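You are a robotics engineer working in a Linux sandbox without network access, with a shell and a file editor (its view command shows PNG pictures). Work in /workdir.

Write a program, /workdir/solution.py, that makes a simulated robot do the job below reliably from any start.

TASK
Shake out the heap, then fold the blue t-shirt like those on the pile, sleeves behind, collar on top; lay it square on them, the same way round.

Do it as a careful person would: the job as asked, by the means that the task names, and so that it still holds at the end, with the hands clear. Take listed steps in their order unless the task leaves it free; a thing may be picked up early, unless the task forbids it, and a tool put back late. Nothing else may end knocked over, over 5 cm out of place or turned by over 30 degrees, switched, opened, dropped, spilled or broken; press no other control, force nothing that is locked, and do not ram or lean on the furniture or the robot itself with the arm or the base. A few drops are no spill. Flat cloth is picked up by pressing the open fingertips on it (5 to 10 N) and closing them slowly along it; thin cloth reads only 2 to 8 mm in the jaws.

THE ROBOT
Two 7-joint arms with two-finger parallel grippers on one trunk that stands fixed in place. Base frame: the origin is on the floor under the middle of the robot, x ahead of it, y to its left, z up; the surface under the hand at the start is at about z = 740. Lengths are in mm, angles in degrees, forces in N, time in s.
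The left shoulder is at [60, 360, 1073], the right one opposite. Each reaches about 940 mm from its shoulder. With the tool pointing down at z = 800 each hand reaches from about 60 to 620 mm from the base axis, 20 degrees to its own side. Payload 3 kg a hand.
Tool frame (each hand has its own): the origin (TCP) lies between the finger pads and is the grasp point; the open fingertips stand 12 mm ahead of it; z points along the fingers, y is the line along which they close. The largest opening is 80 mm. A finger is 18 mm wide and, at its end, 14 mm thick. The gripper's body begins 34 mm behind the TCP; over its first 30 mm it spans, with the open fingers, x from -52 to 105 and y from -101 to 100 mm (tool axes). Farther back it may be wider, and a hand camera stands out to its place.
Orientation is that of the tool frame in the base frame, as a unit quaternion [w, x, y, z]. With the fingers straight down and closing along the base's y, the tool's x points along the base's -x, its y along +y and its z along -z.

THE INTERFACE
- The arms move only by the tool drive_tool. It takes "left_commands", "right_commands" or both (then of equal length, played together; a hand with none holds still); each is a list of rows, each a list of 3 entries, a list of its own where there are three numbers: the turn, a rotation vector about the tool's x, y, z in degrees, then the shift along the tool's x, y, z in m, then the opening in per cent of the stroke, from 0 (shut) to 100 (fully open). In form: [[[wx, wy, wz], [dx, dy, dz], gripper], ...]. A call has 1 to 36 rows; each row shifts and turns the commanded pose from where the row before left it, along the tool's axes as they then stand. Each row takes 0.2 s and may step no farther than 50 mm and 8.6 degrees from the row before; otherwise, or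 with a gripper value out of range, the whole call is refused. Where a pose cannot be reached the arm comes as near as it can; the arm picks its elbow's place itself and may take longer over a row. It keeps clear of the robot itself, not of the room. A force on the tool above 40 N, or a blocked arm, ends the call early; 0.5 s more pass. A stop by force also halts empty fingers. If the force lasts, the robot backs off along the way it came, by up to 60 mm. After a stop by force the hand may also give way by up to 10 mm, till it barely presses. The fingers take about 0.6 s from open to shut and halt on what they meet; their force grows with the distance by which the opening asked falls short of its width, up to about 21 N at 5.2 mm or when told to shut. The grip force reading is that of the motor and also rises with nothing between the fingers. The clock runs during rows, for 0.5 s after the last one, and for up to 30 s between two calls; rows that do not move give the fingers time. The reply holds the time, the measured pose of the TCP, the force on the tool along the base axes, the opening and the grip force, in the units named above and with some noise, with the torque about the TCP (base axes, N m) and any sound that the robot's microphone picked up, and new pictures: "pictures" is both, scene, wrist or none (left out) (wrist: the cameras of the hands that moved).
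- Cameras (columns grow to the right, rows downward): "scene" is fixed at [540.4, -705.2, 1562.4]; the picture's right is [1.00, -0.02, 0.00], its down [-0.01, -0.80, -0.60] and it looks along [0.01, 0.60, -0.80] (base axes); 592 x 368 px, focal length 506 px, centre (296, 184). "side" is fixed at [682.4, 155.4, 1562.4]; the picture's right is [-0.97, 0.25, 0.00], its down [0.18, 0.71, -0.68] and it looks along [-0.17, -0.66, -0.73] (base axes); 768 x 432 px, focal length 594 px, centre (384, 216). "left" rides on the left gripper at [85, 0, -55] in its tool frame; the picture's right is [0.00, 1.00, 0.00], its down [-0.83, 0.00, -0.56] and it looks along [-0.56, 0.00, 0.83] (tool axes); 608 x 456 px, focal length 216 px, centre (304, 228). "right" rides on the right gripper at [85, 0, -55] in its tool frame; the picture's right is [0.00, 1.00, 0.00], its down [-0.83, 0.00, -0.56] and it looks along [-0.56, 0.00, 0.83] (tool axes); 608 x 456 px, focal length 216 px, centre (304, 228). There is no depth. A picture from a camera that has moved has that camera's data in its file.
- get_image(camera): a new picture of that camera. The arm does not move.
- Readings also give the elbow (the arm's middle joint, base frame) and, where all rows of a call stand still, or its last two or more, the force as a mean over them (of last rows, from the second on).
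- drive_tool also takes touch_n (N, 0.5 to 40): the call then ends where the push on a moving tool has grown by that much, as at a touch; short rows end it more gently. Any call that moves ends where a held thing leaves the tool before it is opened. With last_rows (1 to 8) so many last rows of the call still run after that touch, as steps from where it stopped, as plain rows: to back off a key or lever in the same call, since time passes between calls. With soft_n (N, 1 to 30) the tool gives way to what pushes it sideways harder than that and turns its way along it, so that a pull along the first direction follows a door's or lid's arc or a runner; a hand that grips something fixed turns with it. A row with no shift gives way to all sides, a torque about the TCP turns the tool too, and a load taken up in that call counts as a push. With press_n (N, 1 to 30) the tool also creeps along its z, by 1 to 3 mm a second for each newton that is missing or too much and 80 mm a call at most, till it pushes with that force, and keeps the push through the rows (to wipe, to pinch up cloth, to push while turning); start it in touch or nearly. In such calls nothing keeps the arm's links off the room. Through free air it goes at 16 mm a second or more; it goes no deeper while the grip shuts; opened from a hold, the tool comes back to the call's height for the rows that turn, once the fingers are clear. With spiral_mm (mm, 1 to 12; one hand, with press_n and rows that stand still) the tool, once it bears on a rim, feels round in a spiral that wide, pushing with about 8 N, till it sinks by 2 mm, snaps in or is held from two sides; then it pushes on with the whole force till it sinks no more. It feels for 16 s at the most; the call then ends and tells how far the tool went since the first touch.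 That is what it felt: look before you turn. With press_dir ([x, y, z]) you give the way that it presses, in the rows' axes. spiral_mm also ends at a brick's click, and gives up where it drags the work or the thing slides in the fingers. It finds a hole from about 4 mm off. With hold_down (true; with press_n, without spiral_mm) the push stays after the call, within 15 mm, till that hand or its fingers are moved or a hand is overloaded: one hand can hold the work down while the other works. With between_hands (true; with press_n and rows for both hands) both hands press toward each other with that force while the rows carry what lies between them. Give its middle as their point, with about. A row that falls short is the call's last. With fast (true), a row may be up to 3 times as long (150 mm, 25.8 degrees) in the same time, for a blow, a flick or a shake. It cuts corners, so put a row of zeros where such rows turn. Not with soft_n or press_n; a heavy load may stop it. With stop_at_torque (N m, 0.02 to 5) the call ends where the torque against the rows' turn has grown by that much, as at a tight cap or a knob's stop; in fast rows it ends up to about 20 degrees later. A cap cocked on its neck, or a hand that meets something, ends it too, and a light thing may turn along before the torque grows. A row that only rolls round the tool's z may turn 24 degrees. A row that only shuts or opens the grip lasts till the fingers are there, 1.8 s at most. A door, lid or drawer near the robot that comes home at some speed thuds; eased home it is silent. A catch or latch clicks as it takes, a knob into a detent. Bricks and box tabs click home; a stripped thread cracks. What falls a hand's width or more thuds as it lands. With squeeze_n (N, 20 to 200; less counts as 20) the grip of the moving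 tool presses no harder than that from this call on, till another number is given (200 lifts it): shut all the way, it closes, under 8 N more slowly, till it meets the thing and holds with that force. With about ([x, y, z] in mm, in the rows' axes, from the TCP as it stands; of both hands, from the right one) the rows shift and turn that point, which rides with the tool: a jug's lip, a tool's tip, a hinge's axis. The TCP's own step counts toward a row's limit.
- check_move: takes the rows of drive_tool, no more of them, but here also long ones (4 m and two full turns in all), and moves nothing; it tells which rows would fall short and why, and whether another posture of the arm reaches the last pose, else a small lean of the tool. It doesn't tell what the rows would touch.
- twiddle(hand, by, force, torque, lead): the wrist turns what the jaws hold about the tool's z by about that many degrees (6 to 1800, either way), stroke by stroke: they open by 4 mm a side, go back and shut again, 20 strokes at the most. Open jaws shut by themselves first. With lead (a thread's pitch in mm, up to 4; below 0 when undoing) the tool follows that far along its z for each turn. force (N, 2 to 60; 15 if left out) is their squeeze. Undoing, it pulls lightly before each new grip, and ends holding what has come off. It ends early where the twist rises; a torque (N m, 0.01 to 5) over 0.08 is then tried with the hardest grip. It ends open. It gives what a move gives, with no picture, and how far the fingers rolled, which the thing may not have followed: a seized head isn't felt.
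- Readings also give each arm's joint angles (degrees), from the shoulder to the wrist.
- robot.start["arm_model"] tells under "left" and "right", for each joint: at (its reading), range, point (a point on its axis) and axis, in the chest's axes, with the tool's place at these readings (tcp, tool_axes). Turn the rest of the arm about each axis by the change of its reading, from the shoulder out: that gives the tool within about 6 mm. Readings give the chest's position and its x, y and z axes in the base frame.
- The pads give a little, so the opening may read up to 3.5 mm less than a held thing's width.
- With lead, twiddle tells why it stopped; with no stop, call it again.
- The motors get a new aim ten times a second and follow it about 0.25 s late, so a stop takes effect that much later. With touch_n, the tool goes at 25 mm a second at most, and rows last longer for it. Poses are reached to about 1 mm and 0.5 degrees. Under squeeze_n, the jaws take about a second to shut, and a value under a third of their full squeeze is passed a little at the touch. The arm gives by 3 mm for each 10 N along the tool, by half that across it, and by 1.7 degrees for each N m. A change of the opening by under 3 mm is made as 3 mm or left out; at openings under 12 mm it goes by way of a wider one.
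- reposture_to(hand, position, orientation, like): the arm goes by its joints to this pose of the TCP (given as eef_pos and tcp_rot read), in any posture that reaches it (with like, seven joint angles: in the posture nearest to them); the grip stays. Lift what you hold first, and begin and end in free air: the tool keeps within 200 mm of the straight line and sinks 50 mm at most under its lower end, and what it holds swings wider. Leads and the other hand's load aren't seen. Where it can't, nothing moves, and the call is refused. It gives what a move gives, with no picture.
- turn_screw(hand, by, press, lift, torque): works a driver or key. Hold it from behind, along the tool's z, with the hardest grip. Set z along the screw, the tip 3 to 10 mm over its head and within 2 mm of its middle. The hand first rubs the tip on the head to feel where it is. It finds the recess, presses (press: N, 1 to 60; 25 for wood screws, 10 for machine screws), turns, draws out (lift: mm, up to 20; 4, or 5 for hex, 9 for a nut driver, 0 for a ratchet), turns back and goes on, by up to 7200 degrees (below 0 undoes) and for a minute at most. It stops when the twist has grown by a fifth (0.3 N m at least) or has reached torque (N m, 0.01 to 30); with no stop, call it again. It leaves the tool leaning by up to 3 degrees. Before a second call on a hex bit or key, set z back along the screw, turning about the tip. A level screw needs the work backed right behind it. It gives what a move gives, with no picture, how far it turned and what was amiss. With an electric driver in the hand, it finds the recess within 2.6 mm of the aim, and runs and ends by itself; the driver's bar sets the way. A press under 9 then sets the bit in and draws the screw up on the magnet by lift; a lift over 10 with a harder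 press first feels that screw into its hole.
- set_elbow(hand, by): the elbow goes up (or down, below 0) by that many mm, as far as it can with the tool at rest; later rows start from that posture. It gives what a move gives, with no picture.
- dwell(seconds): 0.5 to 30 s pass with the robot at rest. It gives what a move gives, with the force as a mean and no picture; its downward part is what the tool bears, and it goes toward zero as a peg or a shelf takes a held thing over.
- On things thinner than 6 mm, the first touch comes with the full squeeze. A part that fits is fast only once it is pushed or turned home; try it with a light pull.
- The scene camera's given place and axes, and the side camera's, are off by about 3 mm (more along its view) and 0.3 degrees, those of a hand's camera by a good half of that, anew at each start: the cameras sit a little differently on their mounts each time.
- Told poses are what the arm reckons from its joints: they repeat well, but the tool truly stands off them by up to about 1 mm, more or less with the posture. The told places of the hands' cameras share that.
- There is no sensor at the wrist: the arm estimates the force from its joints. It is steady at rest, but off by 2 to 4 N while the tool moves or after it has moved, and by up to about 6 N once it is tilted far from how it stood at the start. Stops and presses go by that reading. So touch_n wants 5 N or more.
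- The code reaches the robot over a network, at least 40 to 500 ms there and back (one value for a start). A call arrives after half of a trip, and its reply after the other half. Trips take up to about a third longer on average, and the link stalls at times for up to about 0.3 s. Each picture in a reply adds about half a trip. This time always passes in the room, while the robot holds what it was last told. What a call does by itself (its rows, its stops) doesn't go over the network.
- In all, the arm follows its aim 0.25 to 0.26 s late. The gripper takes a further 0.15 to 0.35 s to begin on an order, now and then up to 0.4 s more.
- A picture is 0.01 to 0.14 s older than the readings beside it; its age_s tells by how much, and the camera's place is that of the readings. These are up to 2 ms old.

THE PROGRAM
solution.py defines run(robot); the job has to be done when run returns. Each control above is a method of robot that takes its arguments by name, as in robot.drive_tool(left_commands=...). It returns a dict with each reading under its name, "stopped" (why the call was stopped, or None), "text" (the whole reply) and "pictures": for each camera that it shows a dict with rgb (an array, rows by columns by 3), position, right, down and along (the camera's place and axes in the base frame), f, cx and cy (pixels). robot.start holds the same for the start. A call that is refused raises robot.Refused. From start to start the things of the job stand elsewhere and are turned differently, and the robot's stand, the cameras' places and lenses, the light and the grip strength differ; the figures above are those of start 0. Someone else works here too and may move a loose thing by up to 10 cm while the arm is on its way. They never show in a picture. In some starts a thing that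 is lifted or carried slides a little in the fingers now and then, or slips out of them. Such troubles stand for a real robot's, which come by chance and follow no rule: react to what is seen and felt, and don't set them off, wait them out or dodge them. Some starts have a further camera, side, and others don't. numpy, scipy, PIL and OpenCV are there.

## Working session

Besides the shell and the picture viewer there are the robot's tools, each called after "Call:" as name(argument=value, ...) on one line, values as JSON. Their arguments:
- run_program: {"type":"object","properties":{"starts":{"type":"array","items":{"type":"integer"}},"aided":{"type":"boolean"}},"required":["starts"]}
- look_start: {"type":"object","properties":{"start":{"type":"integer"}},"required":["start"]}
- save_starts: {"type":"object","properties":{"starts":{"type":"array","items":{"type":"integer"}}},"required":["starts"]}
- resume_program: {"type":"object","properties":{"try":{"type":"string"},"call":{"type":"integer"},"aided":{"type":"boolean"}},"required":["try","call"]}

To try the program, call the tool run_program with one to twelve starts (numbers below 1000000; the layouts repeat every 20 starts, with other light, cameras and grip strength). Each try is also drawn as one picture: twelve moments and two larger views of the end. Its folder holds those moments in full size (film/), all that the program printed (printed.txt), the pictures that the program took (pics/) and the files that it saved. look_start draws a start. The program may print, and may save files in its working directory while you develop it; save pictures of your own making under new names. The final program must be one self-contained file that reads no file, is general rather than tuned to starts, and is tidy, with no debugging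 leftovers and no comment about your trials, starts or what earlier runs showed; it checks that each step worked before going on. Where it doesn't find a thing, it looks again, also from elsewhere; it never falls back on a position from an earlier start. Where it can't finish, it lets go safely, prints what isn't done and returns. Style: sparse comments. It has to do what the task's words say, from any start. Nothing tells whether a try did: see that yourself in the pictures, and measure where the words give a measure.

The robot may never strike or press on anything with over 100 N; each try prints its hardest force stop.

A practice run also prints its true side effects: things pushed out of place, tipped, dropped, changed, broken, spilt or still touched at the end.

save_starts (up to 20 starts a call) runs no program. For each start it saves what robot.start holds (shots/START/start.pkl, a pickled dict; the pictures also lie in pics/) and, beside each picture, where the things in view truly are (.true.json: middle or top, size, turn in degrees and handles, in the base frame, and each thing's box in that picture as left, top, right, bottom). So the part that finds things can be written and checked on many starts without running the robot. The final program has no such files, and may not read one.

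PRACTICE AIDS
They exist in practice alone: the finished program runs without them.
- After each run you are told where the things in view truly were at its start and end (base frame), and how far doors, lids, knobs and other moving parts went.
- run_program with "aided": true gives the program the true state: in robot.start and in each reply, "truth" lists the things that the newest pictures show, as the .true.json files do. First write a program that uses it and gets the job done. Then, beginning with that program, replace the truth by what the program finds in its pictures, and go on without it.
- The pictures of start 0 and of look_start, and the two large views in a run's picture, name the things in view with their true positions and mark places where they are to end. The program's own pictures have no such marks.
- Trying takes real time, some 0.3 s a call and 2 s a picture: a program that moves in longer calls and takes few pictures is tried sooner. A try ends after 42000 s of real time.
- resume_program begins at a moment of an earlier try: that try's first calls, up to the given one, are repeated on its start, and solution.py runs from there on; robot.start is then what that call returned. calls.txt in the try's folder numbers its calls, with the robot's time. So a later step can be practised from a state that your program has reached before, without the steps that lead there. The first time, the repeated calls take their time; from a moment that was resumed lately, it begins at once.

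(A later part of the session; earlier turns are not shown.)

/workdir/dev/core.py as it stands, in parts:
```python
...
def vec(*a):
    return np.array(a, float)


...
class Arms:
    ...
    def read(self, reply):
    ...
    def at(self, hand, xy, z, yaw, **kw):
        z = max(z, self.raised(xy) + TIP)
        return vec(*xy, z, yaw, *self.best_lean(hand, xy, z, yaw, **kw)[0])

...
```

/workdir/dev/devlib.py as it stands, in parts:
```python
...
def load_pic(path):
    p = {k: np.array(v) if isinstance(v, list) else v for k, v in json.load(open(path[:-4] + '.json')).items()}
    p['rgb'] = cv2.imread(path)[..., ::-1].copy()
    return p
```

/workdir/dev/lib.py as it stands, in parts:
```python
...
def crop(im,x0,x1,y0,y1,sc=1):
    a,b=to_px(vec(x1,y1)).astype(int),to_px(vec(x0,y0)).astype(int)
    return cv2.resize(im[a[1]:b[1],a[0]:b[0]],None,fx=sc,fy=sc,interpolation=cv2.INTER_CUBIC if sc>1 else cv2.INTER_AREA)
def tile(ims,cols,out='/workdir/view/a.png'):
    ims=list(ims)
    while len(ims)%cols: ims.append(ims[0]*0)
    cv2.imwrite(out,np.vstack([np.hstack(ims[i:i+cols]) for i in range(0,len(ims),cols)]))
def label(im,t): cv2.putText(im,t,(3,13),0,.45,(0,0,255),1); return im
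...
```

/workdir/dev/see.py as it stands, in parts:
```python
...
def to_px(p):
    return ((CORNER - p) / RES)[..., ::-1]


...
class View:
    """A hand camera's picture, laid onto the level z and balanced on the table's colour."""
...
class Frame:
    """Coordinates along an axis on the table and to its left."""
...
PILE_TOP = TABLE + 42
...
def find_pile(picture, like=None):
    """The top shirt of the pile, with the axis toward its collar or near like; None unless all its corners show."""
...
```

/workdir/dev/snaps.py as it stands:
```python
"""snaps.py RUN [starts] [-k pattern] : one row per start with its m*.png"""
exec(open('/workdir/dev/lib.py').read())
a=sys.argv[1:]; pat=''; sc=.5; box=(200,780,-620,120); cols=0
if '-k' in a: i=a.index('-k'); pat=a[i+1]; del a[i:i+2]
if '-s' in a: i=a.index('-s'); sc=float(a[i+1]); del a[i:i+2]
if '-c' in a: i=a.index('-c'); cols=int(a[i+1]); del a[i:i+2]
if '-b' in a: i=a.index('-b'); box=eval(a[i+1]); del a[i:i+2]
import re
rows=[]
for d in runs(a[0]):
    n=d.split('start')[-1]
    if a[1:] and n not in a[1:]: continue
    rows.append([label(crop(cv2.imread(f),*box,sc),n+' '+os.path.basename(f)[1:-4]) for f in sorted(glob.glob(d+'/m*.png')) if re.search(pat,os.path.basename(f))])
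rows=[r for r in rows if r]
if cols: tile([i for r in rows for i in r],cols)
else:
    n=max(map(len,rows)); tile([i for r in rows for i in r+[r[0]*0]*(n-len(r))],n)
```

View /workdir/view/a.png

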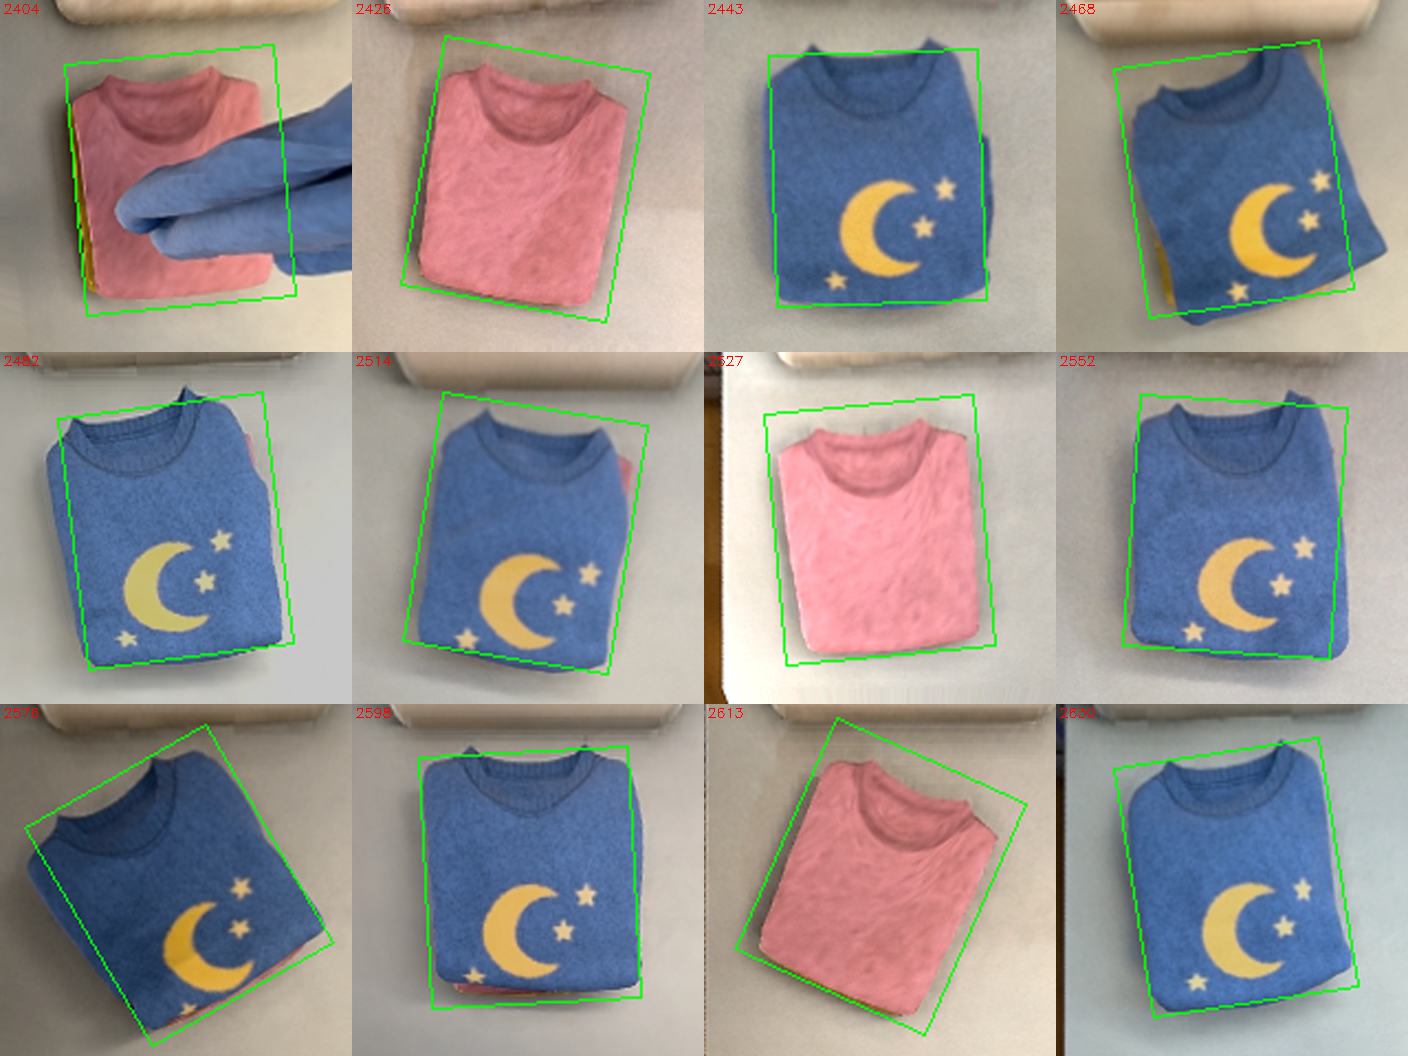

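```bash
cd /workdir && cat dev/lib.py; cat > /tmp/t.py <<'E'
exec(open('/workdir/dev/lib.py').read())
os.chdir('/tmp')
d='/workdir/runs/019_start2468'
for f in sorted(glob.glob(d+'/pics/*left.png')):
    p=load_pic(f)
    try: b=find_pile(p)
    except Exception as e: b=None
    print(os.path.basename(f),p['position'].round(), b and (b.origin.round(),round(b.angle,1),b.size.round()))
E
python3 /tmp/t.py; grep -v truth runs/019_start2468/log.txt | cut -c1-200 | head -90
```

```text
exec(''.join(open(f'/workdir/dev/{n}.py').read() for n in ('core','see','devlib')))
import glob,sys
def crop(im,x0,x1,y0,y1,sc=1):
    a,b=to_px(vec(x1,y1)).astype(int),to_px(vec(x0,y0)).astype(int)
    return cv2.resize(im[a[1]:b[1],a[0]:b[0]],None,fx=sc,fy=sc,interpolation=cv2.INTER_CUBIC if sc>1 else cv2.INTER_AREA)
def tile(ims,cols,out='/workdir/view/a.png'):
    ims=list(ims)
    while len(ims)%cols: ims.append(ims[0]*0)
    cv2.imwrite(out,np.vstack([np.hstack(ims[i:i+cols]) for i in range(0,len(ims),cols)]))
def label(im,t): cv2.putText(im,t,(3,13),0,.45,(0,0,255),1); return im
def runs(r): return sorted(glob.glob(f'/workdir/runs/{r}_start*'),key=lambda d:int(d.split('start')[-1]))
000_left.png [ 549.   -3. 1158.] (array([626.,  76.]), np.float64(8.5), array([230., 188.]))
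001_left.png [ 521.  161. 1135.] (array([625.,  78.]), np.float64(9.0), array([228., 189.]))
002_left.png [ 521.  160. 1135.] (array([625.,  78.]), np.float64(9.0), array([228., 189.]))
015_left.png [ 391.  -71. 1075.] None
016_left.png [ 396. -194.  909.] None
028_left.png [ 520.  160. 1135.] (array([625.,  78.]), np.float64(8.9), array([228., 189.]))
041_left.png [ 392.  -71. 1075.] None
042_left.png [ 461. -158.  909.] None
055_left.png [ 520.  159. 1135.] (array([625.,  79.]), np.float64(8.9), array([228., 189.]))
056_left.png [397. -70. 909.] None
064_left.png [539.  -7. 944.] None
070_left.png [ 522.  161. 1136.] (array([633.,  68.]), np.float64(18.5), array([228., 188.]))
072_left.png [230. -72. 908.] None
081_left.png [541.  -9. 944.] None
085_left.png [ 521.  161. 1134.] (array([632.,  68.]), np.float64(18.4), array([228., 188.]))
086_left.png [ 522.  160. 1135.] (array([632.,  68.]), np.float64(18.4), array([228., 188.]))
096_left.png [ 521.  159. 1135.] (array([633.,  68.]), np.float64(18.4), array([228., 188.]))
105_left.png [ 521.  160. 1135.] (array([633.,  68.]), np.float64(18.4), array([227., 188.]))
114_left.png [ 521.  160. 1135.] (array([633.,  68.]), np.float64(18.4), array([227., 188.]))
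124_left.png [ 521.  160. 1135.] (array([633.,  68.]), np.float64(18.4), array([228., 188.]))
125_left.png [687. -73. 890.] None
131_left.png [638. -74. 990.] None
134_left.png [ 521.  160. 1136.] (array([632.,  68.]), np.float64(18.4), array([228., 188.]))
135_left.png [550. -80. 892.] None
144_left.png [ 583.  218. 1078.] None
149_left.png [ 522.   68. 1135.] None
  #1 [2.2 real 2] n=8 l [605, 160, 1080, 0, 0, 0] err [0, 0, 0] gap 80.1 j3 1 F [1, 1, 0] | r [400, -300, 1180, 0, 0, 0] err [0, 0, 0] gap 80.1 j3 16 F [0, 1, -1]  
pile [624.8, 78.3] 9.0 [228.0, 189.1] basket [776.0, -85.0] lane -237.9
  #2 [3.9 real 4] n=4 l [605, 160, 1080, 0, 0, 0] err [0, 0, 0] gap 80.1 j3 1 F [1, 1, 0] | r [400, -300, 1180, 0, 0, 0] err [0, 0, 0] gap 80.1 j3 16 F [0, 1, 0]  
layout 70.8 False 0
  #3 [8.7 real 9] n=12 r [617, -217, 854, -33, 0, 0] err [0, 1, 0] gap 36.2 j3 25 F [0, -1, 1]  
shift 1.8
  #4 [10.4 real 24] n=5 r [617, -218, 759, -33, 0, 0] err [0, 0, 0] gap 36.2 j3 19 F [0, 1, 0]  
  #5 [12.4 real 62] n=5 r [618, -218, 757, -33, 0, 0] err [1, 0, 3] gap 36.2 j3 19 F [0, -1, 2] {'touch_n': 5} stopped in row 5 (right hand): the force on the tool changed by as much as was asked; the
     TEXT ["stopped in row 5 (right hand): the force on the tool changed by as much as was asked; the commanded pose now lies on the row's line, as far along as the tool got"]
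  #6 [13.9 real 92] n=4 r [618, -218, 756, -33, 0, 0] err [0, 0, -1] gap 36.2 j3 19 F [0, -1, 8] {'press_n': 8} 
  #7 [16.3 real 148] n=5 r [619, -218, 756, -33, 0, 0] err [0, 0, 0] gap 6.6 j3 19 F [1, -1, 8]  
  #8 [21.1 real 251] n=21 r [411, -71, 1268, 90, 0, 0] err [1, -1, -2] gap 6.1 j3 32 F [1, 0, -1]  
  #9 [23.4 real 296] n=8 r [411, -72, 1268, 90, 0, 0] err [0, 0, 0] gap 6.1 j3 33 F [1, -1, -1] {'fast': True} 
  #10 [28.5 real 404] n=22 r [450, -690, 774, 90, 0, 0] err [0, 0, 0] gap 6.1 j3 -5 F [0, -1, 0]  
  #11 [31.5 real 461] n=12 l [420, -150, 1020, -70, 0, 0] err [0, 0, 0] gap 80.1 j3 20 F [0, 2, 0]  
  #12 [34.5 real 512] n=8 l [399, -277, 853, -88, 0, 0] err [1, 1, -1] gap 35.2 j3 19 F [1, 2, 0]  
shift 1.8
  #13 [36.2 real 543] n=5 l [399, -278, 760, -88, 0, 0] err [0, -1, 1] gap 35.2 j3 17 F [1, 0, 0]  
  #14 [38.1 real 584] n=6 l [399, -278, 755, -88, 0, 0] err [0, 0, 2] gap 35.2 j3 17 F [0, 1, 2] {'touch_n': 5} 
  #15 [40.6 real 631] n=5 l [399, -278, 755, -88, 0, 0] err [0, 0, 0] gap 3.2 j3 17 F [0, 1, 3]  
  #16 [43.7 real 689] n=12 l [300, -99, 1129, -94, 0, 0] err [0, -1, -1] gap 3.2 j3 27 F [1, 1, -1] | r [298, -523, 1129, 83, 0, 0] err [-2, 0, -1] gap 6.1 j3 -2 F [1, 1, 0]  
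  #17 [45.9 real 727] n=8 l [299, -99, 1129, -95, 0, 0] err [0, 0, 0] gap 3.2 j3 27 F [0, 1, -1] | r [299, -522, 1129, 83, 0, 0] err [0, 0, 0] gap 6.1 j3 -2 F [1, -1, 0] {'fast': True} 
  #18 [49.8 real 800] n=16 l [650, -98, 764, -95, 0, 0] err [0, 0, 0] gap 3.2 j3 12 F [0, 2, 0] | r [650, -523, 764, 83, 0, 0] err [0, -1, 0] gap 6.1 j3 4 F [0, 0, 0]  
  #19 [53.0 real 850] n=10 l [651, -98, 874, -95, 0, 0] err [0, 0, 0] gap 50.0 j3 14 F [0, 0, 0] | r [650, -524, 874, 83, 0, 0] err [0, 0, 0] gap 50.5 j3 6 F [2, 0, 0]  
  #20 [56.7 real 853] n=15 l [604, 160, 1080, 0, 0, 0] err [-1, 0, 0] gap 50.0 j3 -0 F [0, 2, -1] | r [398, -301, 1179, 0, 0, 0] err [-2, -1, -1] gap 50.5 j3 18 F [1, 0, -1]  
flat 76.7 [73.7, 19.5, -7.0, 28.8, 84.8, 124.3, 1.3, -12.1, 52.1, 95.3] 23.2
layout 22.5 False 0
  #21 [61.2 real 858] n=11 r [372, -242, 855, -29, 0, 0] err [0, 0, 1] gap 36.6 j3 49 F [1, -1, 0]  
shift 1.0
  #22 [63.2 real 865] n=5 r [372, -243, 759, -30, 0, 0] err [0, 0, 0] gap 36.6 j3 10 F [0, 0, 0]  
  #23 [65.2 real 894] n=5 r [372, -243, 755, -30, 0, 0] err [0, 0, 2] gap 36.4 j3 8 F [1, -1, 3] {'touch_n': 5} stopped in row 5 (right hand): the force on the tool changed by as much as was asked; th
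     TEXT ["stopped in row 5 (right hand): the force on the tool changed by as much as was asked; the commanded pose now lies on the row's line, as far along as the tool got"]
  #24 [66.6 real 915] n=4 r [372, -243, 755, -29, 0, 0] err [0, 0, 0] gap 36.4 j3 8 F [1, -1, 8] {'press_n': 8} 
  #25 [69.6 real 957] n=5 r [372, -243, 755, -30, 0, 0] err [0, 0, 0] gap 3.2 j3 8 F [0, -1, 8]  
  #26 [74.7 real 1033] n=20 r [410, -68, 1267, 90, 0, 0] err [0, 2, -3] gap 3.2 j3 26 F [1, -1, 0]  
  #27 [77.0 real 1064] n=8 r [410, -68, 1268, 90, 0, 0] err [0, 0, 1] gap 3.2 j3 26 F [1, -1, -1] {'fast': True} 
  #28 [82.0 real 1130] n=22 r [448, -691, 774, 90, 0, 0] err [-2, -1, 0] gap 3.2 j3 -10 F [-1, 1, 0]  
  #29 [85.1 real 1171] n=12 l [420, -150, 1020, -70, 0, 0] err [0, 0, 0] gap 50.0 j3 19 F [1, 2, 0]  
  #30 [87.9 real 1209] n=8 l [465, -242, 854, -87, 0, 0] err [0, 0, 0] gap 35.0 j3 18 F [1, 2, 0]  
shift 1.0
  #31 [89.6 real 1231] n=5 l [464, -242, 759, -87, 0, 0] err [0, 0, 0] gap 35.0 j3 16 F [1, 1, -1]  
  #32 [91.1 real 1251] n=4 l [465, -242, 755, -87, 0, 0] err [1, -1, -4] gap 34.9 j3 15 F [0, 1, 7] {'press_n': 8} 
  #33 [92.6 real 1271] n=4 l [465, -242, 755, -87, 0, 0] err [0, 0, 0] gap 34.9 j3 15 F [0, 1, 8] {'press_n': 8} 
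  #34 [99.0 real 1380] n=5 l [467, -243, 755, -87, 0, 0] err [2, -1, 0] gap 4.8 j3 15 F [1, 1, 8]  
  #35 [102.1 real 1435] n=12 l [301, -97, 1126, -85, 0, 0] err [1, 1, -4] gap 3.2 j3 26 F [1, 1, -1] | r [300, -556, 1129, 92, 0, 0] err [0, 0, -1] gap 3.2 j3 -10 F [0, 0, -1]  
  #36 [104.3 real 1478] n=8 l [301, -98, 1127, -85, 0, 0] err [0, 0, 0] gap 3.2 j3 26 F [0, 1, 0] | r [300, -556, 1130, 92, 0, 0] err [0, 0, 0] gap 3.2 j3 -10 F [0, 0, 0] {'fast': True} 
  #37 [108.2 real 1544] n=16 l [648, -97, 763, -85, 0, 0] err [-2, 1, -1] gap 3.2 j3 13 F [0, 1, 0] | r [650, -554, 764, 92, 0, 0] err [0, 2, 0] gap 3.2 j3 -4 F [0, 0, 0]  
  #38 [111.6 real 1569] n=10 l [648, -97, 874, -85, 0, 0] err [0, 0, 0] gap 50.0 j3 15 F [0, 2, -1] | r [650, -555, 875, 92, 0, 0] err [-1, -1, 0] gap 50.3 j3 -4 F [1, 0, 0]  
  #39 [115.3 real 1573] n=15 l [604, 159, 1080, 0, 0, 0] err [-1, -1, 0] gap 50.0 j3 2 F [1, 1, -1] | r [398, -300, 1179, 0, 0, 0] err [-2, 0, -1] gap 50.3 j3 11 F [1, -1, -1]  
flat 47.2 [51.6, -1.4, -1.5, 28.1, 72.2, 39.8, -0.8, -1.8, 20.3, 69.5] 43.7
layout 4.8 True 2
  #40 [120.4 real 1578] n=15 l [387, -153, 854, -96, 0, 0] err [-1, 2, 0] gap 34.0 j3 19 F [1, 2, 0] | r [361, -431, 853, 84, -3, 0] err [1, 1, -1] gap 34.3 j3 -21 F [1, -1, 1]  
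shift 3.4
shift 1.8
  #41 [122.2 real 1586] n=5 l [387, -155, 759, -96, 0, 0] err [-1, 0, 0] gap 34.0 j3 15 F [0, 1, -1] | r [360, -432, 759, 84, 0, 0] err [0, 0, 0] gap 34.3 j3 6 F [1, 0, 1]  
  #42 [123.7 real 1609] n=4 l [388, -156, 754, -96, 0, 0] err [1, -1, -4] gap 34.0 j3 14 F [1, 1, 7] | r [361, -432, 754, 84, 0, 0] err [1, 0, -4] gap 34.3 j3 7 F [-3, 2, 20] {'press_n': 8} 
  #43 [130.1 real 1732] n=5 l [388, -155, 755, -96, 0, 0] err [0, 0, 0] gap 4.1 j3 14 F [1, 2, 5] | r [361, -432, 754, 84, 0, 0] err [0, 0, 0] gap 3.2 j3 7 F [-6, 1, 28]  
  #44 [133.5 real 1786] n=13 l [235, -92, 1206, -90, 0, 0] err [0, 0, -4] gap 4.1 j3 27 F [1, 0, -1] | r [235, -384, 1207, 89, 0, 0] err [0, 0, -3] gap 3.2 j3 -4 F [1, 0, 0]  
  #45 [135.7 real 1811] n=8 l [235, -93, 1206, -90, 0, 0] err [0, 0, 0] gap 4.1 j3 27 F [2, 0, 0] | r [235, -383, 1208, 89, 0, 0] err [0, 0, 0] gap 3.2 j3 -4 F [1, 1, -1] {'fast': True} 
  #46 [139.4 real 1860] n=15 l [538, -91, 888, -90, 0, 0] err [-2, 1, -2] gap 4.1 j3 16 F [0, 0, 0] | r [540, -382, 890, 89, 0, 0] err [0, 2, 0] gap 3.2 j3 -9 F [0, -1, 0]  
print 1952.0
  #47 [143.4 real 1919] n=16 l [571, -271, 1181, -191, 6, -27] err [0, 0, 1] gap 4.1 j3 39 F [1, 1, -2] | r [283, -222, 1180, -10, 0, 0] err [-1, -2, 0] gap 3.1 j3 20 F [2, -1, 0]  
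  #48 [147.1 real 1976] n=13 l [593, -142, 764, -191, 0, 0] err [-1, 1, 0] gap 3.9 j3 25 F [0, 1, -1] | r [308, -93, 764, -11, 0, 0] err [1, 0, 0] gap 3.1 j3 23 F [0, 0, 0]  
  #49 [150.6 real 2012] n=10 l [593, -143, 873, -191, 0, 0] err [0, -1, -1] gap 50.2 j3 26 F [0, 2, 0] | r [307, -93, 874, -11, 0, 0] err [0, 0, 0] gap 49.6 j3 60 F [0, 0, 0]  
  #50 [156.7 real 2016] n=27 l [606, 160, 1081, 0, 0, 0] err [1, 0, 1] gap 50.2 j3 1 F [1, 0, 0] | r [398, -300, 1181, 0, 0, 0] err [-2, 0, 1] gap 49.6 j3 14 F [0, -1, 0]  
  #51 [163.0 real 2021] n=25 l [312, -90, 853, -11, 0, 0] err [1, -1, -1] gap 34.2 j3 18 F [1, 1, 1] | r [594, -145, 854, 169, 0, 0] err [0, 0, 0] gap 33.7 j3 14 F [-1, 0, 1]  
shift 1.0
shift 3.0
  #52 [164.8 real 2028] n=5 l [312, -88, 759, -11, 0, 0] err [0, 1, 0] gap 34.2 j3 11 F [2, 1, -1] | r [595, -145, 759, 169, 0, 0] err [1, 0, 0] gap 33.7 j3 11 F [1, -1, 1]  
  #53 [166.3 real 2052] n=4 l [312, -88, 754, -11, 0, 0] err [0, -1, -5] gap 34.2 j3 11 F [0, 2, 7] | r [595, -145, 755, 169, 0, 0] err [0, 0, -4] gap 33.7 j3 11 F [-1, -2, 8] {'press_n': 8} 
  #54 [167.7 real 2077] n=4 l [312, -89, 754, -11, 0, 0] err [0, 0, 0] gap 34.0 j3 11 F [0, 3, 8] | r [595, -145, 755, 168, 0, 0] err [0, 0, 0] gap 33.7 j3 11 F [1, -1, 9] {'press_n': 8} 
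  #55 [174.2 real 2196] n=5 l [312, -89, 754, -11, 0, 0] err [0, -1, 1] gap 3.6 j3 11 F [0, 1, 8] | r [595, -144, 755, 169, 1, 0] err [0, 0, 0] gap 5.3 j3 11 F [1, 0, 8]  
  #56 [178.0 real 2253] n=16 l [234, -92, 1206, -90, 0, 0] err [-1, -1, -4] gap 3.6 j3 26 F [1, 2, -1] | r [238, -384, 1209, 90, -1, 0] err [3, 0, -1] gap 3.2 j3 1 F [0, 0, 0]  
  #57 [180.3 real 2282] n=8 l [235, -92, 1206, -90, 0, 0] err [0, 0, 0] gap 3.6 j3 26 F [1, 0, -2] | r [238, -384, 1210, 90, -1, 0] err [0, 0, 0] gap 3.2 j3 1 F [1, 0, 0] {'fast': True} 
  #58 [183.9 real 2331] n=15 l [540, -93, 889, -91, 0, 0] err [0, -1, -1] gap 3.6 j3 15 F [0, 1, -1] | r [541, -384, 890, 89, 0, 0] err [1, -1, 0] gap 3.2 j3 6 F [0, 0, 0]  
print 0.0
print 0.0
  #59 [186.0 real 2362] n=6 l [664, -92, 764, -91, 0, 0] err [-1, 0, 0] gap 3.6 j3 11 F [0, 1, -1] | r [665, -384, 764, 89, 0, 0] err [0, 0, 0] gap 3.2 j3 4 F [0, 0, 0]  
  #60 [190.5 real 2403] n=15 l [696, -91, 873, -91, 0, 0] err [0, 0, -1] gap 50.5 j3 12 F [0, 1, -2] | r [697, -384, 874, 89, 0, 0] err [0, 0, 0] gap 50.3 j3 6 F [0, 0, 0]  
  #61 [194.1 real 2406] n=15 l [605, 160, 1079, 0, 0, 0] err [0, 0, -1] gap 50.5 j3 -1 F [1, 1, 0] | r [400, -301, 1180, 0, 0, 0] err [0, -1, 0] gap 50.3 j3 11 F [0, -1, -1]  
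flat 8.2 [-0.0, -5.5, -32.9, -13.0, -0.2, 2.1, 2.9, -38.4, -8.1, 2.1] 5.0
print 0.0
  #62 [196.0 real 2408] n=4 l [606, 160, 1080, 0, 0, 0] err [1, 0, 0] gap 50.5 j3 -1 F [1, 2, 0] | r [400, -301, 1180, 0, 0, 0] err [0, -1, 0] gap 50.3 j3 11 F [0, -1, -1]  
  #63 [200.1 real 2411] n=14 r [673, -94, 854, 0, 0, 0] err [1, -2, 0] gap 28.2 j3 19 F [0, -1, 0]  
shift 1.0
  #64 [201.9 real 2417] n=5 r [672, -93, 758, 0, 0, 0] err [0, 0, 0] gap 28.2 j3 17 F [0, 0, 0]  
  #65 [203.3 real 2437] n=4 r [673, -92, 755, 0, 0, 0] err [1, 0, -3] gap 28.4 j3 16 F [-2, -2, 8] {'press_n': 8} 
  #66 [204.8 real 2454] n=4 r [673, -92, 755, 0, 0, 0] err [0, 0, 0] gap 28.4 j3 16 F [-2, -2, 8] {'press_n': 8} 
  #67 [211.3 real 2532] n=5 r [674, -93, 755, 0, 0, 0] err [0, 0, 0] gap 3.7 j3 16 F [0, -1, 8]  
  #68 [213.6 real 2561] n=8 r [666, -235, 763, 0, 0, 0] err [-2, 0, -4] gap 3.7 j3 16 F [0, 0, 2]  
```

```bash
cd /workdir && ls runs/019_start2468/pics | grep png | tr '\n' ' '; ls runs/019_start2468/film; cat > /tmp/t.py <<'E'
exec(open('/workdir/dev/lib.py').read())
os.chdir('/tmp')
d='/workdir/runs/019_start2468'
fs=[f for f in sorted(glob.glob(d+'/pics/*.png')) if 54<=int(os.path.basename(f)[:3])<=72]
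tile([label(cv2.resize(cv2.imread(f),(456,342)),os.path.basename(f)) for f in fs],4)
E
python3 /tmp/t.py
```

```text
000_left.png 000_right.png 000_scene.png 000_side.png 001_left.png 001_right.png 002_left.png 002_right.png 003_right.png 015_left.png 016_left.png 028_left.png 028_right.png 029_right.png 041_left.png 042_left.png 055_left.png 055_right.png 056_left.png 056_right.png 064_left.png 064_right.png 070_left.png 070_right.png 072_left.png 072_right.png 081_left.png 081_right.png 085_left.png 085_right.png 086_left.png 086_right.png 087_right.png 096_left.png 096_right.png 097_right.png 105_left.png 105_right.png 106_right.png 114_left.png 114_right.png 116_right.png 124_left.png 124_right.png 125_left.png 125_right.png 131_left.png 131_right.png 134_left.png 134_right.png 135_left.png 135_right.png 144_left.png 144_right.png 149_left.png 149_right.png 00_0s.png
01_21s.png
02_46s.png
03_67s.png
04_88s.png
05_112s.png
06_147s.png
07_178s.png
08_214s.png
09_251s.png
10_321s.png
11_357s.png
```

View /workdir/view/a.png

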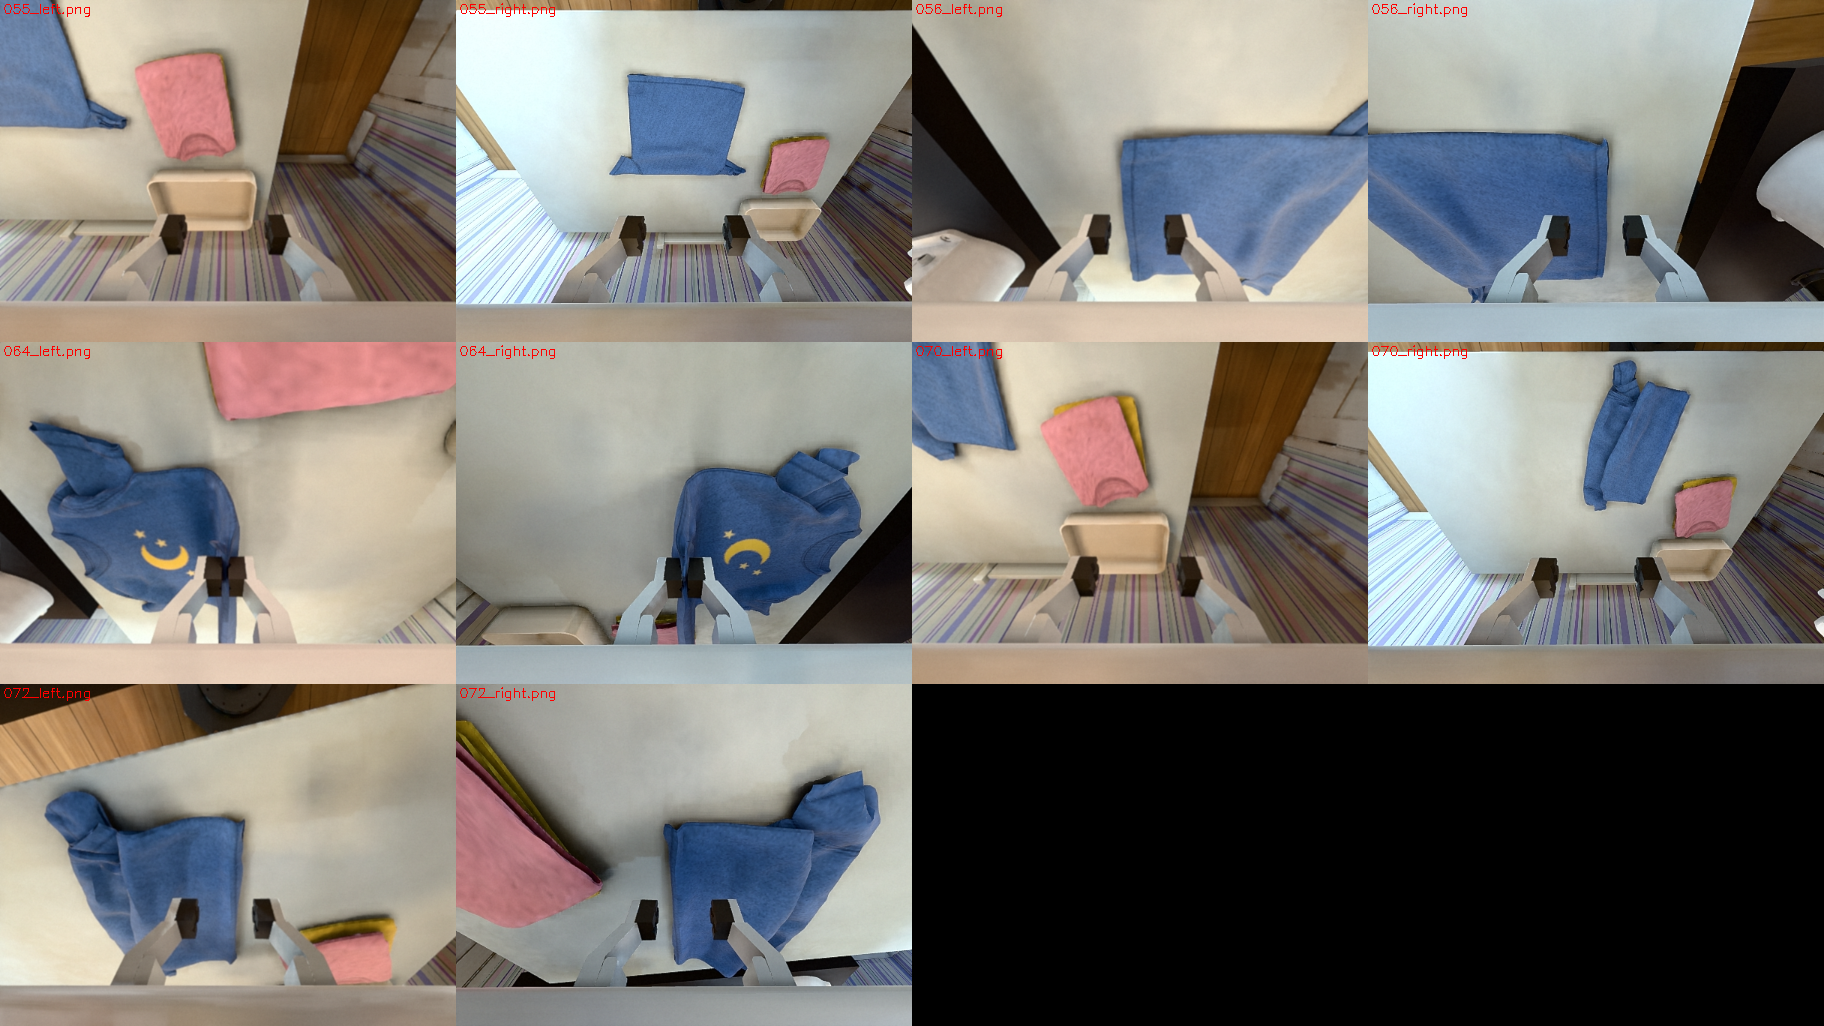

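```bash
cd /workdir && cat > /tmp/t.py <<'E'
exec(open('/workdir/dev/lib.py').read())
os.chdir('/tmp')
d='/workdir/runs/019_start2468'
ims=[]
for n in ('055_left','064_left','070_left'):
    v=View(load_pic(f'{d}/pics/{n}.png'),PILE_TOP-4); im=v.rgb[...,::-1].copy()
    pile=Frame(vec(628,79),8); size=vec(229,189)
    cv2.polylines(im,[to_px(np.array([pile.at(*(size/2*c)) for c in ((1,1),(1,-1),(-1,-1),(-1,1))])).round().astype('i4')],True,(0,255,0),1)
    ims.append(label(cv2.resize(crop(im,440,800,-200,280,1),(592,444)),n))
for n in ('05_112s','06_147s','07_178s'):
    ims.append(label(cv2.resize(cv2.imread(f'{d}/film/{n}.png'),(592,444)),n))
tile(ims,3)
E
python3 /tmp/t.py
```

```text
(no output)
```

View /workdir/view/a.png

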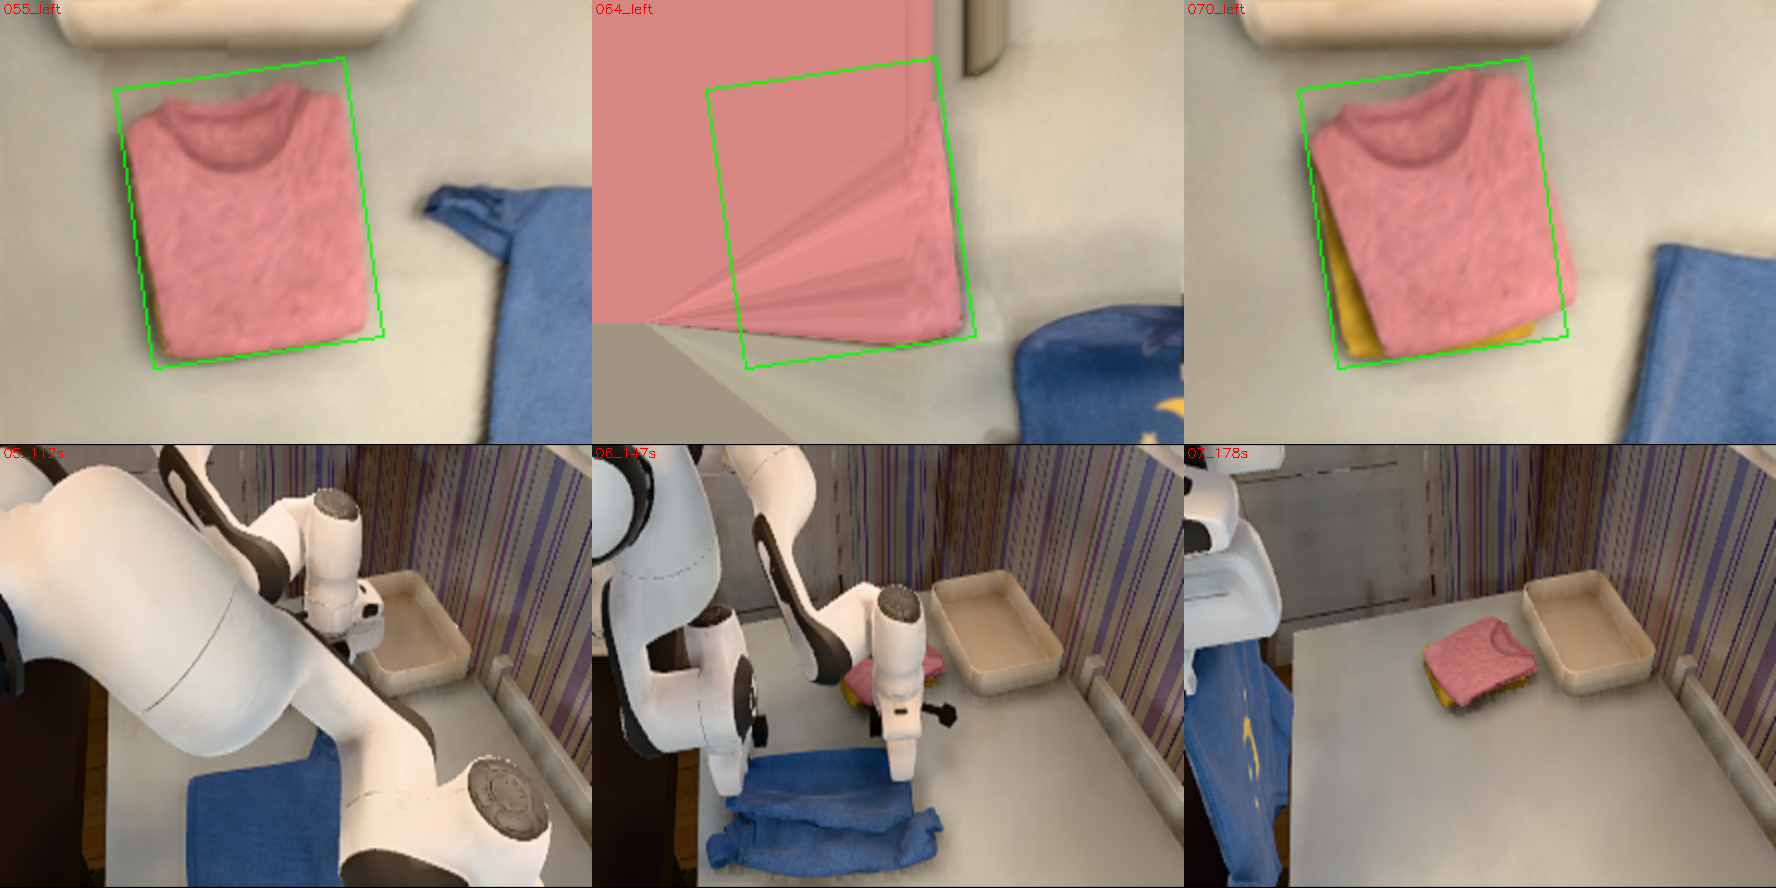

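```bash
cd /workdir && python3 dev/snaps.py 019 2404 2426 -k 'layout|heap|drag|cross|flat' -s .55 -c 8 -b '(200,780,-720,60)'; grep -v truth runs/019_start2613/log.txt | tail -9 | cut -c1-220;  grep -v truth runs/019_start2404/log.txt | sed -n '/#39 /,/#51 /p' | cut -c1-170
```

```text
  #57 [171.8 real 1730] n=10 l [605, 160, 1080, 0, 0, 0] err [0, 0, 0] gap 50.2 j3 1 F [1, 0, -1] | r [400, -301, 1180, 0, 0, 0] err [0, -1, 0] gap 50.2 j3 -4 F [-2, -1, -2]  
  #58 [175.5 real 1733] n=13 r [700, -351, 854, 2, 0, 0] err [0, 0, 0] gap 28.2 j3 -9 F [-2, 0, -2]  
shift 1.0
  #59 [177.2 real 1739] n=5 r [700, -351, 759, 1, 0, 0] err [0, 0, 0] gap 28.2 j3 -8 F [0, 0, -2]  
  #60 [178.6 real 1754] n=4 r [701, -351, 755, 1, 0, 0] err [1, 0, -4] gap 28.2 j3 -8 F [-3, -2, 6] {'press_n': 8} 
  #61 [185.0 real 1832] n=5 r [702, -351, 755, 1, 1, 0] err [0, 0, 0] gap 3.1 j3 -8 F [0, -2, 8]  
  #62 [186.4 real 1848] n=7 r [695, -285, 784, 1, -1, 0] err [2, -64, 17] gap 0.0 j3 -8 F [-2, 0, 0]  stopped in row 4 (right hand): the held thing left the tool; the commanded pose is now the measured one
     TEXT ['stopped in row 4 (right hand): the held thing left the tool; the commanded pose is now the measured one', [[19.1, 5.4, 1.0, 110.4, 0.1, 64.5, 19.8], [14.4, 40.7, -7.8, 104.9, 8.7, 35.5, -0.2]]]
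MISHAP Mishap the move was stopped: stopped in row 4 (right hand): the held thing left the tool; the commanded pose is now the measured one
  #39 [120.2 real 1737] n=13 r [653, -336, 854, -66, 0, 0] err [0, 1, 0] gap 36.4 j3 35 F [-1, -1, -2]  
shift 11.2
  #40 [122.0 real 1753] n=5 r [654, -338, 764, -66, 0, 0] err [1, -1, 5] gap 36.7 j3 27 F [-1, -2, 10]  
  #41 [123.4 real 1784] n=9 r [654, -338, 765, -66, 0, 0] err [0, 0, 11] gap 36.6 j3 27 F [0, 0, 6] {'touch_n': 5} stopped in row 4 (right hand): the force on the tool ch
     TEXT ["stopped in row 4 (right hand): the force on the tool changed by as much as was asked; the commanded pose now lies on the row's line, as far along as the tool 
  #42 [124.8 real 1812] n=4 r [654, -338, 764, -66, 0, 0] err [0, 0, -1] gap 36.6 j3 27 F [0, -3, 7] {'press_n': 8} 
  #43 [126.9 real 1859] n=5 r [654, -338, 764, -66, 0, 0] err [0, 0, 0] gap 4.1 j3 27 F [0, 0, 7]  
  #44 [130.9 real 1926] n=17 r [411, -71, 1268, -90, 0, 0] err [1, -1, -2] gap 4.1 j3 48 F [1, 0, -3]  
  #45 [133.9 real 1964] n=8 r [412, -69, 1267, -90, 0, 0] err [0, 2, 0] gap 3.9 j3 48 F [-1, -2, -2] {'fast': True} 
  #46 [138.9 real 2038] n=22 r [451, -690, 774, -90, 0, 0] err [1, 0, 0] gap 4.1 j3 11 F [-1, 0, -2]  
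  #47 [142.0 real 2100] n=12 l [420, -150, 1020, -70, 0, 0] err [0, 0, 0] gap 49.6 j3 13 F [-1, 2, -1]  
MISHAP Mishap the shirt is not in view
  #48 [145.7 real 2168] n=10 r [450, -690, 883, -90, 0, 0] err [0, 0, 0] gap 49.8 j3 16 F [0, 1, -2]  
  #49 [149.4 real 2171] n=15 l [580, 128, 1078, 0, 0, 0] err [1, 0, -2] gap 49.6 j3 -2 F [-3, 3, -1] | r [399, -300, 1180, 0, 0, 0] err [-1, 0, 0] gap 49.8 j3 23 F [-1, -
  #50 [151.0 real 2173] n=4 l [605, 160, 1081, 0, 0, 0] err [0, 0, 1] gap 49.6 j3 -4 F [-3, 3, -2] | r [400, -300, 1180, 0, 0, 0] err [0, 0, 0] gap 49.8 j3 23 F [0, 0, -2
pile [598.6, 128.0] 5.6 [229.7, 189.3] basket [760.0, -89.0] lane -214.0
  #51 [152.6 real 2174] n=4 l [605, 160, 1079, 0, 0, 0] err [0, 0, -1] gap 49.6 j3 -4 F [-2, 4, -2] | r [400, -300, 1180, 0, 0, 0] err [0, 0, 0] gap 49.8 j3 23 F [1, -3, 
```

View /workdir/view/a.png

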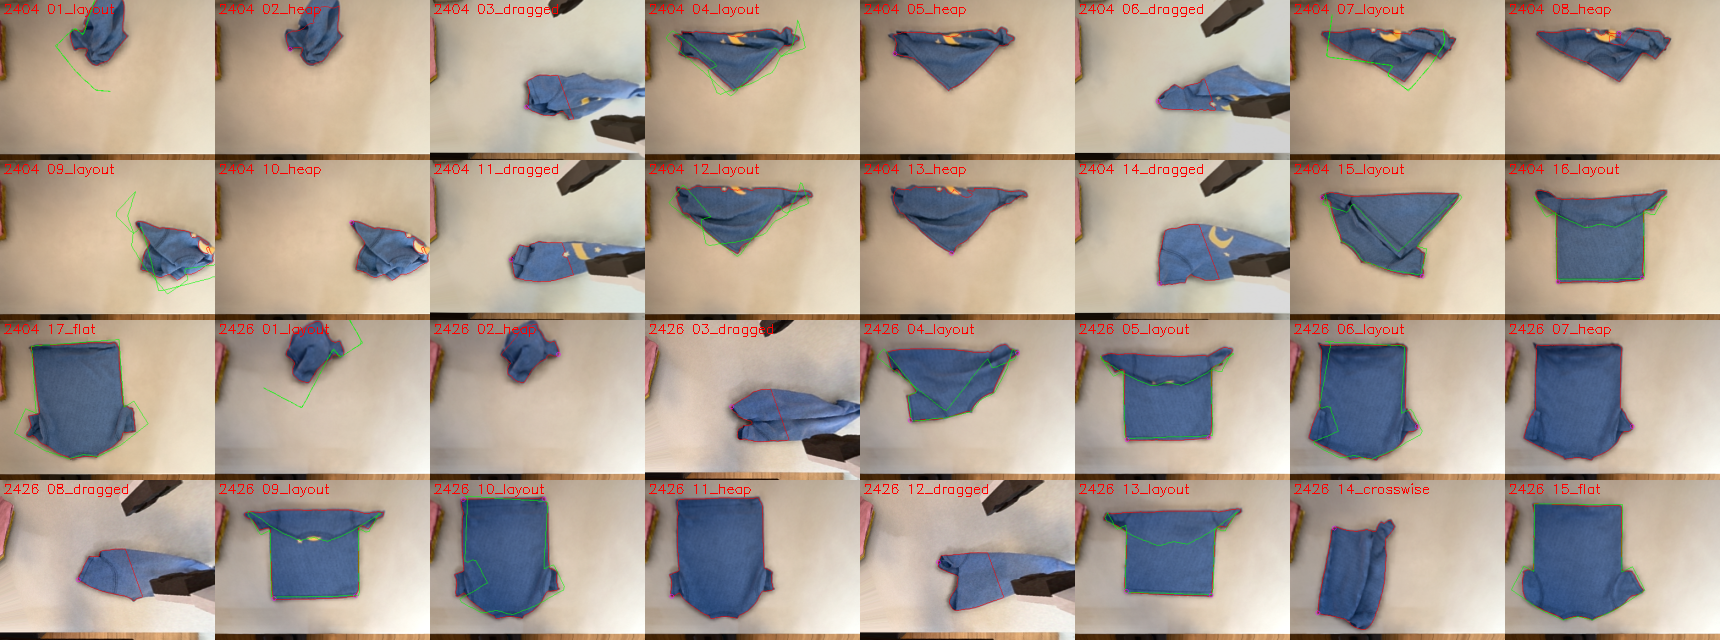

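```bash
cd /workdir && cat dev/t_crease.py; python3 dev/t_stage.py 016 | head -30
```

```text
exec(open('/workdir/dev/lib.py').read())
import re
ims=[]
class V2(View):
    def __init__(s,f):
        im=cv2.imread(f); bad=((im==(0,0,255)).all(-1)|(im==(0,255,0)).all(-1)).astype('u1')
        s.rgb=cv2.inpaint(im,bad,2,cv2.INPAINT_TELEA)[...,::-1]; s.seen=(GRID[...,1]<330)&(GRID[...,0]>230)&(GRID[...,0]<800)&(GRID[...,1]>-450)
        tone=np.log(cv2.GaussianBlur(s.rgb.astype('f4'),(0,0),.6)+4)
        pool=tone[s.seen&(GRID[...,1]<280)][::7]; pool=pool[pool[:,1]>=max(np.percentile(pool[:,1],(75,97))-(0,.25))]
        r,g,b=np.moveaxis(tone-np.median(pool,0),-1,0); s.light=(r+g+b)/3; s.blue=s.seen&(b-r>.32); s.yellow=(r-b>.55)&(g-b>.4)&(r>-.75)
def strip_of(d):
    fs=sorted(glob.glob(d+'/m*strip.png'))
    if fs: return [Cloth(V2(f)) for f in fs]
    out=[]
    for f in sorted(glob.glob(d+'/pics/*right.png')):
        p=load_pic(f)
        if p['position'][2]<1220: continue
        try: c=Cloth(View(p)); b=Box(c.edge,0)
        except Exception: continue
        if b.size[0]>390 and np.ptp(b.local(c.edge)[:,1])<215 and not(out and norm(out[-1].centre-c.centre)<2): out.append(c)
    return out
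for d in [d for r in sys.argv[1:] for d in runs(r)]:
    fs=sorted(glob.glob(d+'/m*end.png'))
    view=V2(fs[-1]) if fs else View(load_pic(sorted(glob.glob(d+'/pics/*left.png'))[-1]),PILE_TOP+10)
    cloth=Cloth(view); box=Box(cloth.edge,0)
    plain=(cloth.distance<-8)&(box.local(GRID)[...,0]<box.size[0]/2-75)&(cv2.dilate(view.yellow.astype('u1'),disc(4))==0)
    light=np.where((cloth.distance<-2)&(cv2.dilate(view.yellow.astype('u1'),disc(3))==0),view.light,-9).astype('f4')
    w=(light>-9).astype('f4'); sm=lambda s:cv2.GaussianBlur(light*w,(0,0),s)/(cv2.GaussianBlur(w,(0,0),s)+1e-6)
    dark=sm(5)-sm(1.2)
    W=[]
    for c in strip_of(d):
        b=Box(c.edge,0); p=b.local(c.edge); W.append([round(np.ptp(p[abs(p[:,0]-u)<5,1])) for u in (-120,0,b.size[0]/2-30)])
    print(d.split('/')[-1],[int((plain&(dark>t)).sum()) for t in (.05,.08,.12)],'strip',W,'end w',round(box.size[1]))
    im=np.clip(view.rgb*(200/np.percentile(view.rgb[view.seen],80)),0,255).astype('u1')[...,::-1].copy(); im[plain&(dark>.08)]=(0,0,255)
    o=box.origin.round(-1); ims.append(label(crop(im,o[0]-140,o[0]+140,o[1]-130,o[1]+130,1.4),d.split('start')[-1]))
tile(ims,9)
122 6_58910 hemL 157 76 78 76 74 | hemR 158 148 148 46 48 | mid 94 62
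124 6_71554 hemL 152 68 68 62 62 | hemR 160 146 146 60 62 | mid 90 82
128 6_20481 hemL 158 74 76 68 68 | hemR 158 148 148 58 60 | mid 78 71
128 6_104360 hemL 160 82 86 78 78 | hemR 162 150 150 48 50 | mid 83 77
132 6_437997 hemL 164 81 81 79 79 | hemR 159 149 149 53 53 | mid 96 72
136 6_31742 hemL 158 75 75 73 73 | hemR 160 147 146 63 63 | mid 87 78
138 6_104360 hemL 159 87 87 87 85 | hemR 159 151 151 51 53 | mid 88 72
141 6_326471 hemL 159 82 82 76 78 | hemR 157 145 145 63 63 | mid 90 68
142 6_20481 hemL 153 79 79 77 77 | hemR 153 144 145 65 65 | mid 94 89
144 6_215786 hemL 155 87 89 89 89 | hemR 159 137 137 53 55 | mid 99 67
146 6_93018 hemL 155 87 89 87 87 | hemR 159 147 147 57 59 | mid 98 77
150 6_31742 hemL 157 75 77 75 75 | hemR 161 149 149 75 75 | mid 96 78
152 6_58910 hemL 152 66 68 66 66 | hemR 160 154 154 86 86 | mid 94 88
160 6_67232 hemL 150 92 92 90 90 | hemR 154 144 144 70 70 | mid 99 86
162 6_88676 hemL 157 77 79 85 83 | hemR 161 157 157 77 79 | mid 99 83
164 6_45307 hemL 155 95 97 91 91 | hemR 155 143 143 73 73 | mid 69 87
172 6_31742 hemL 156 102 100 96 96 | hemR 158 146 146 74 76 | mid 90 89
```

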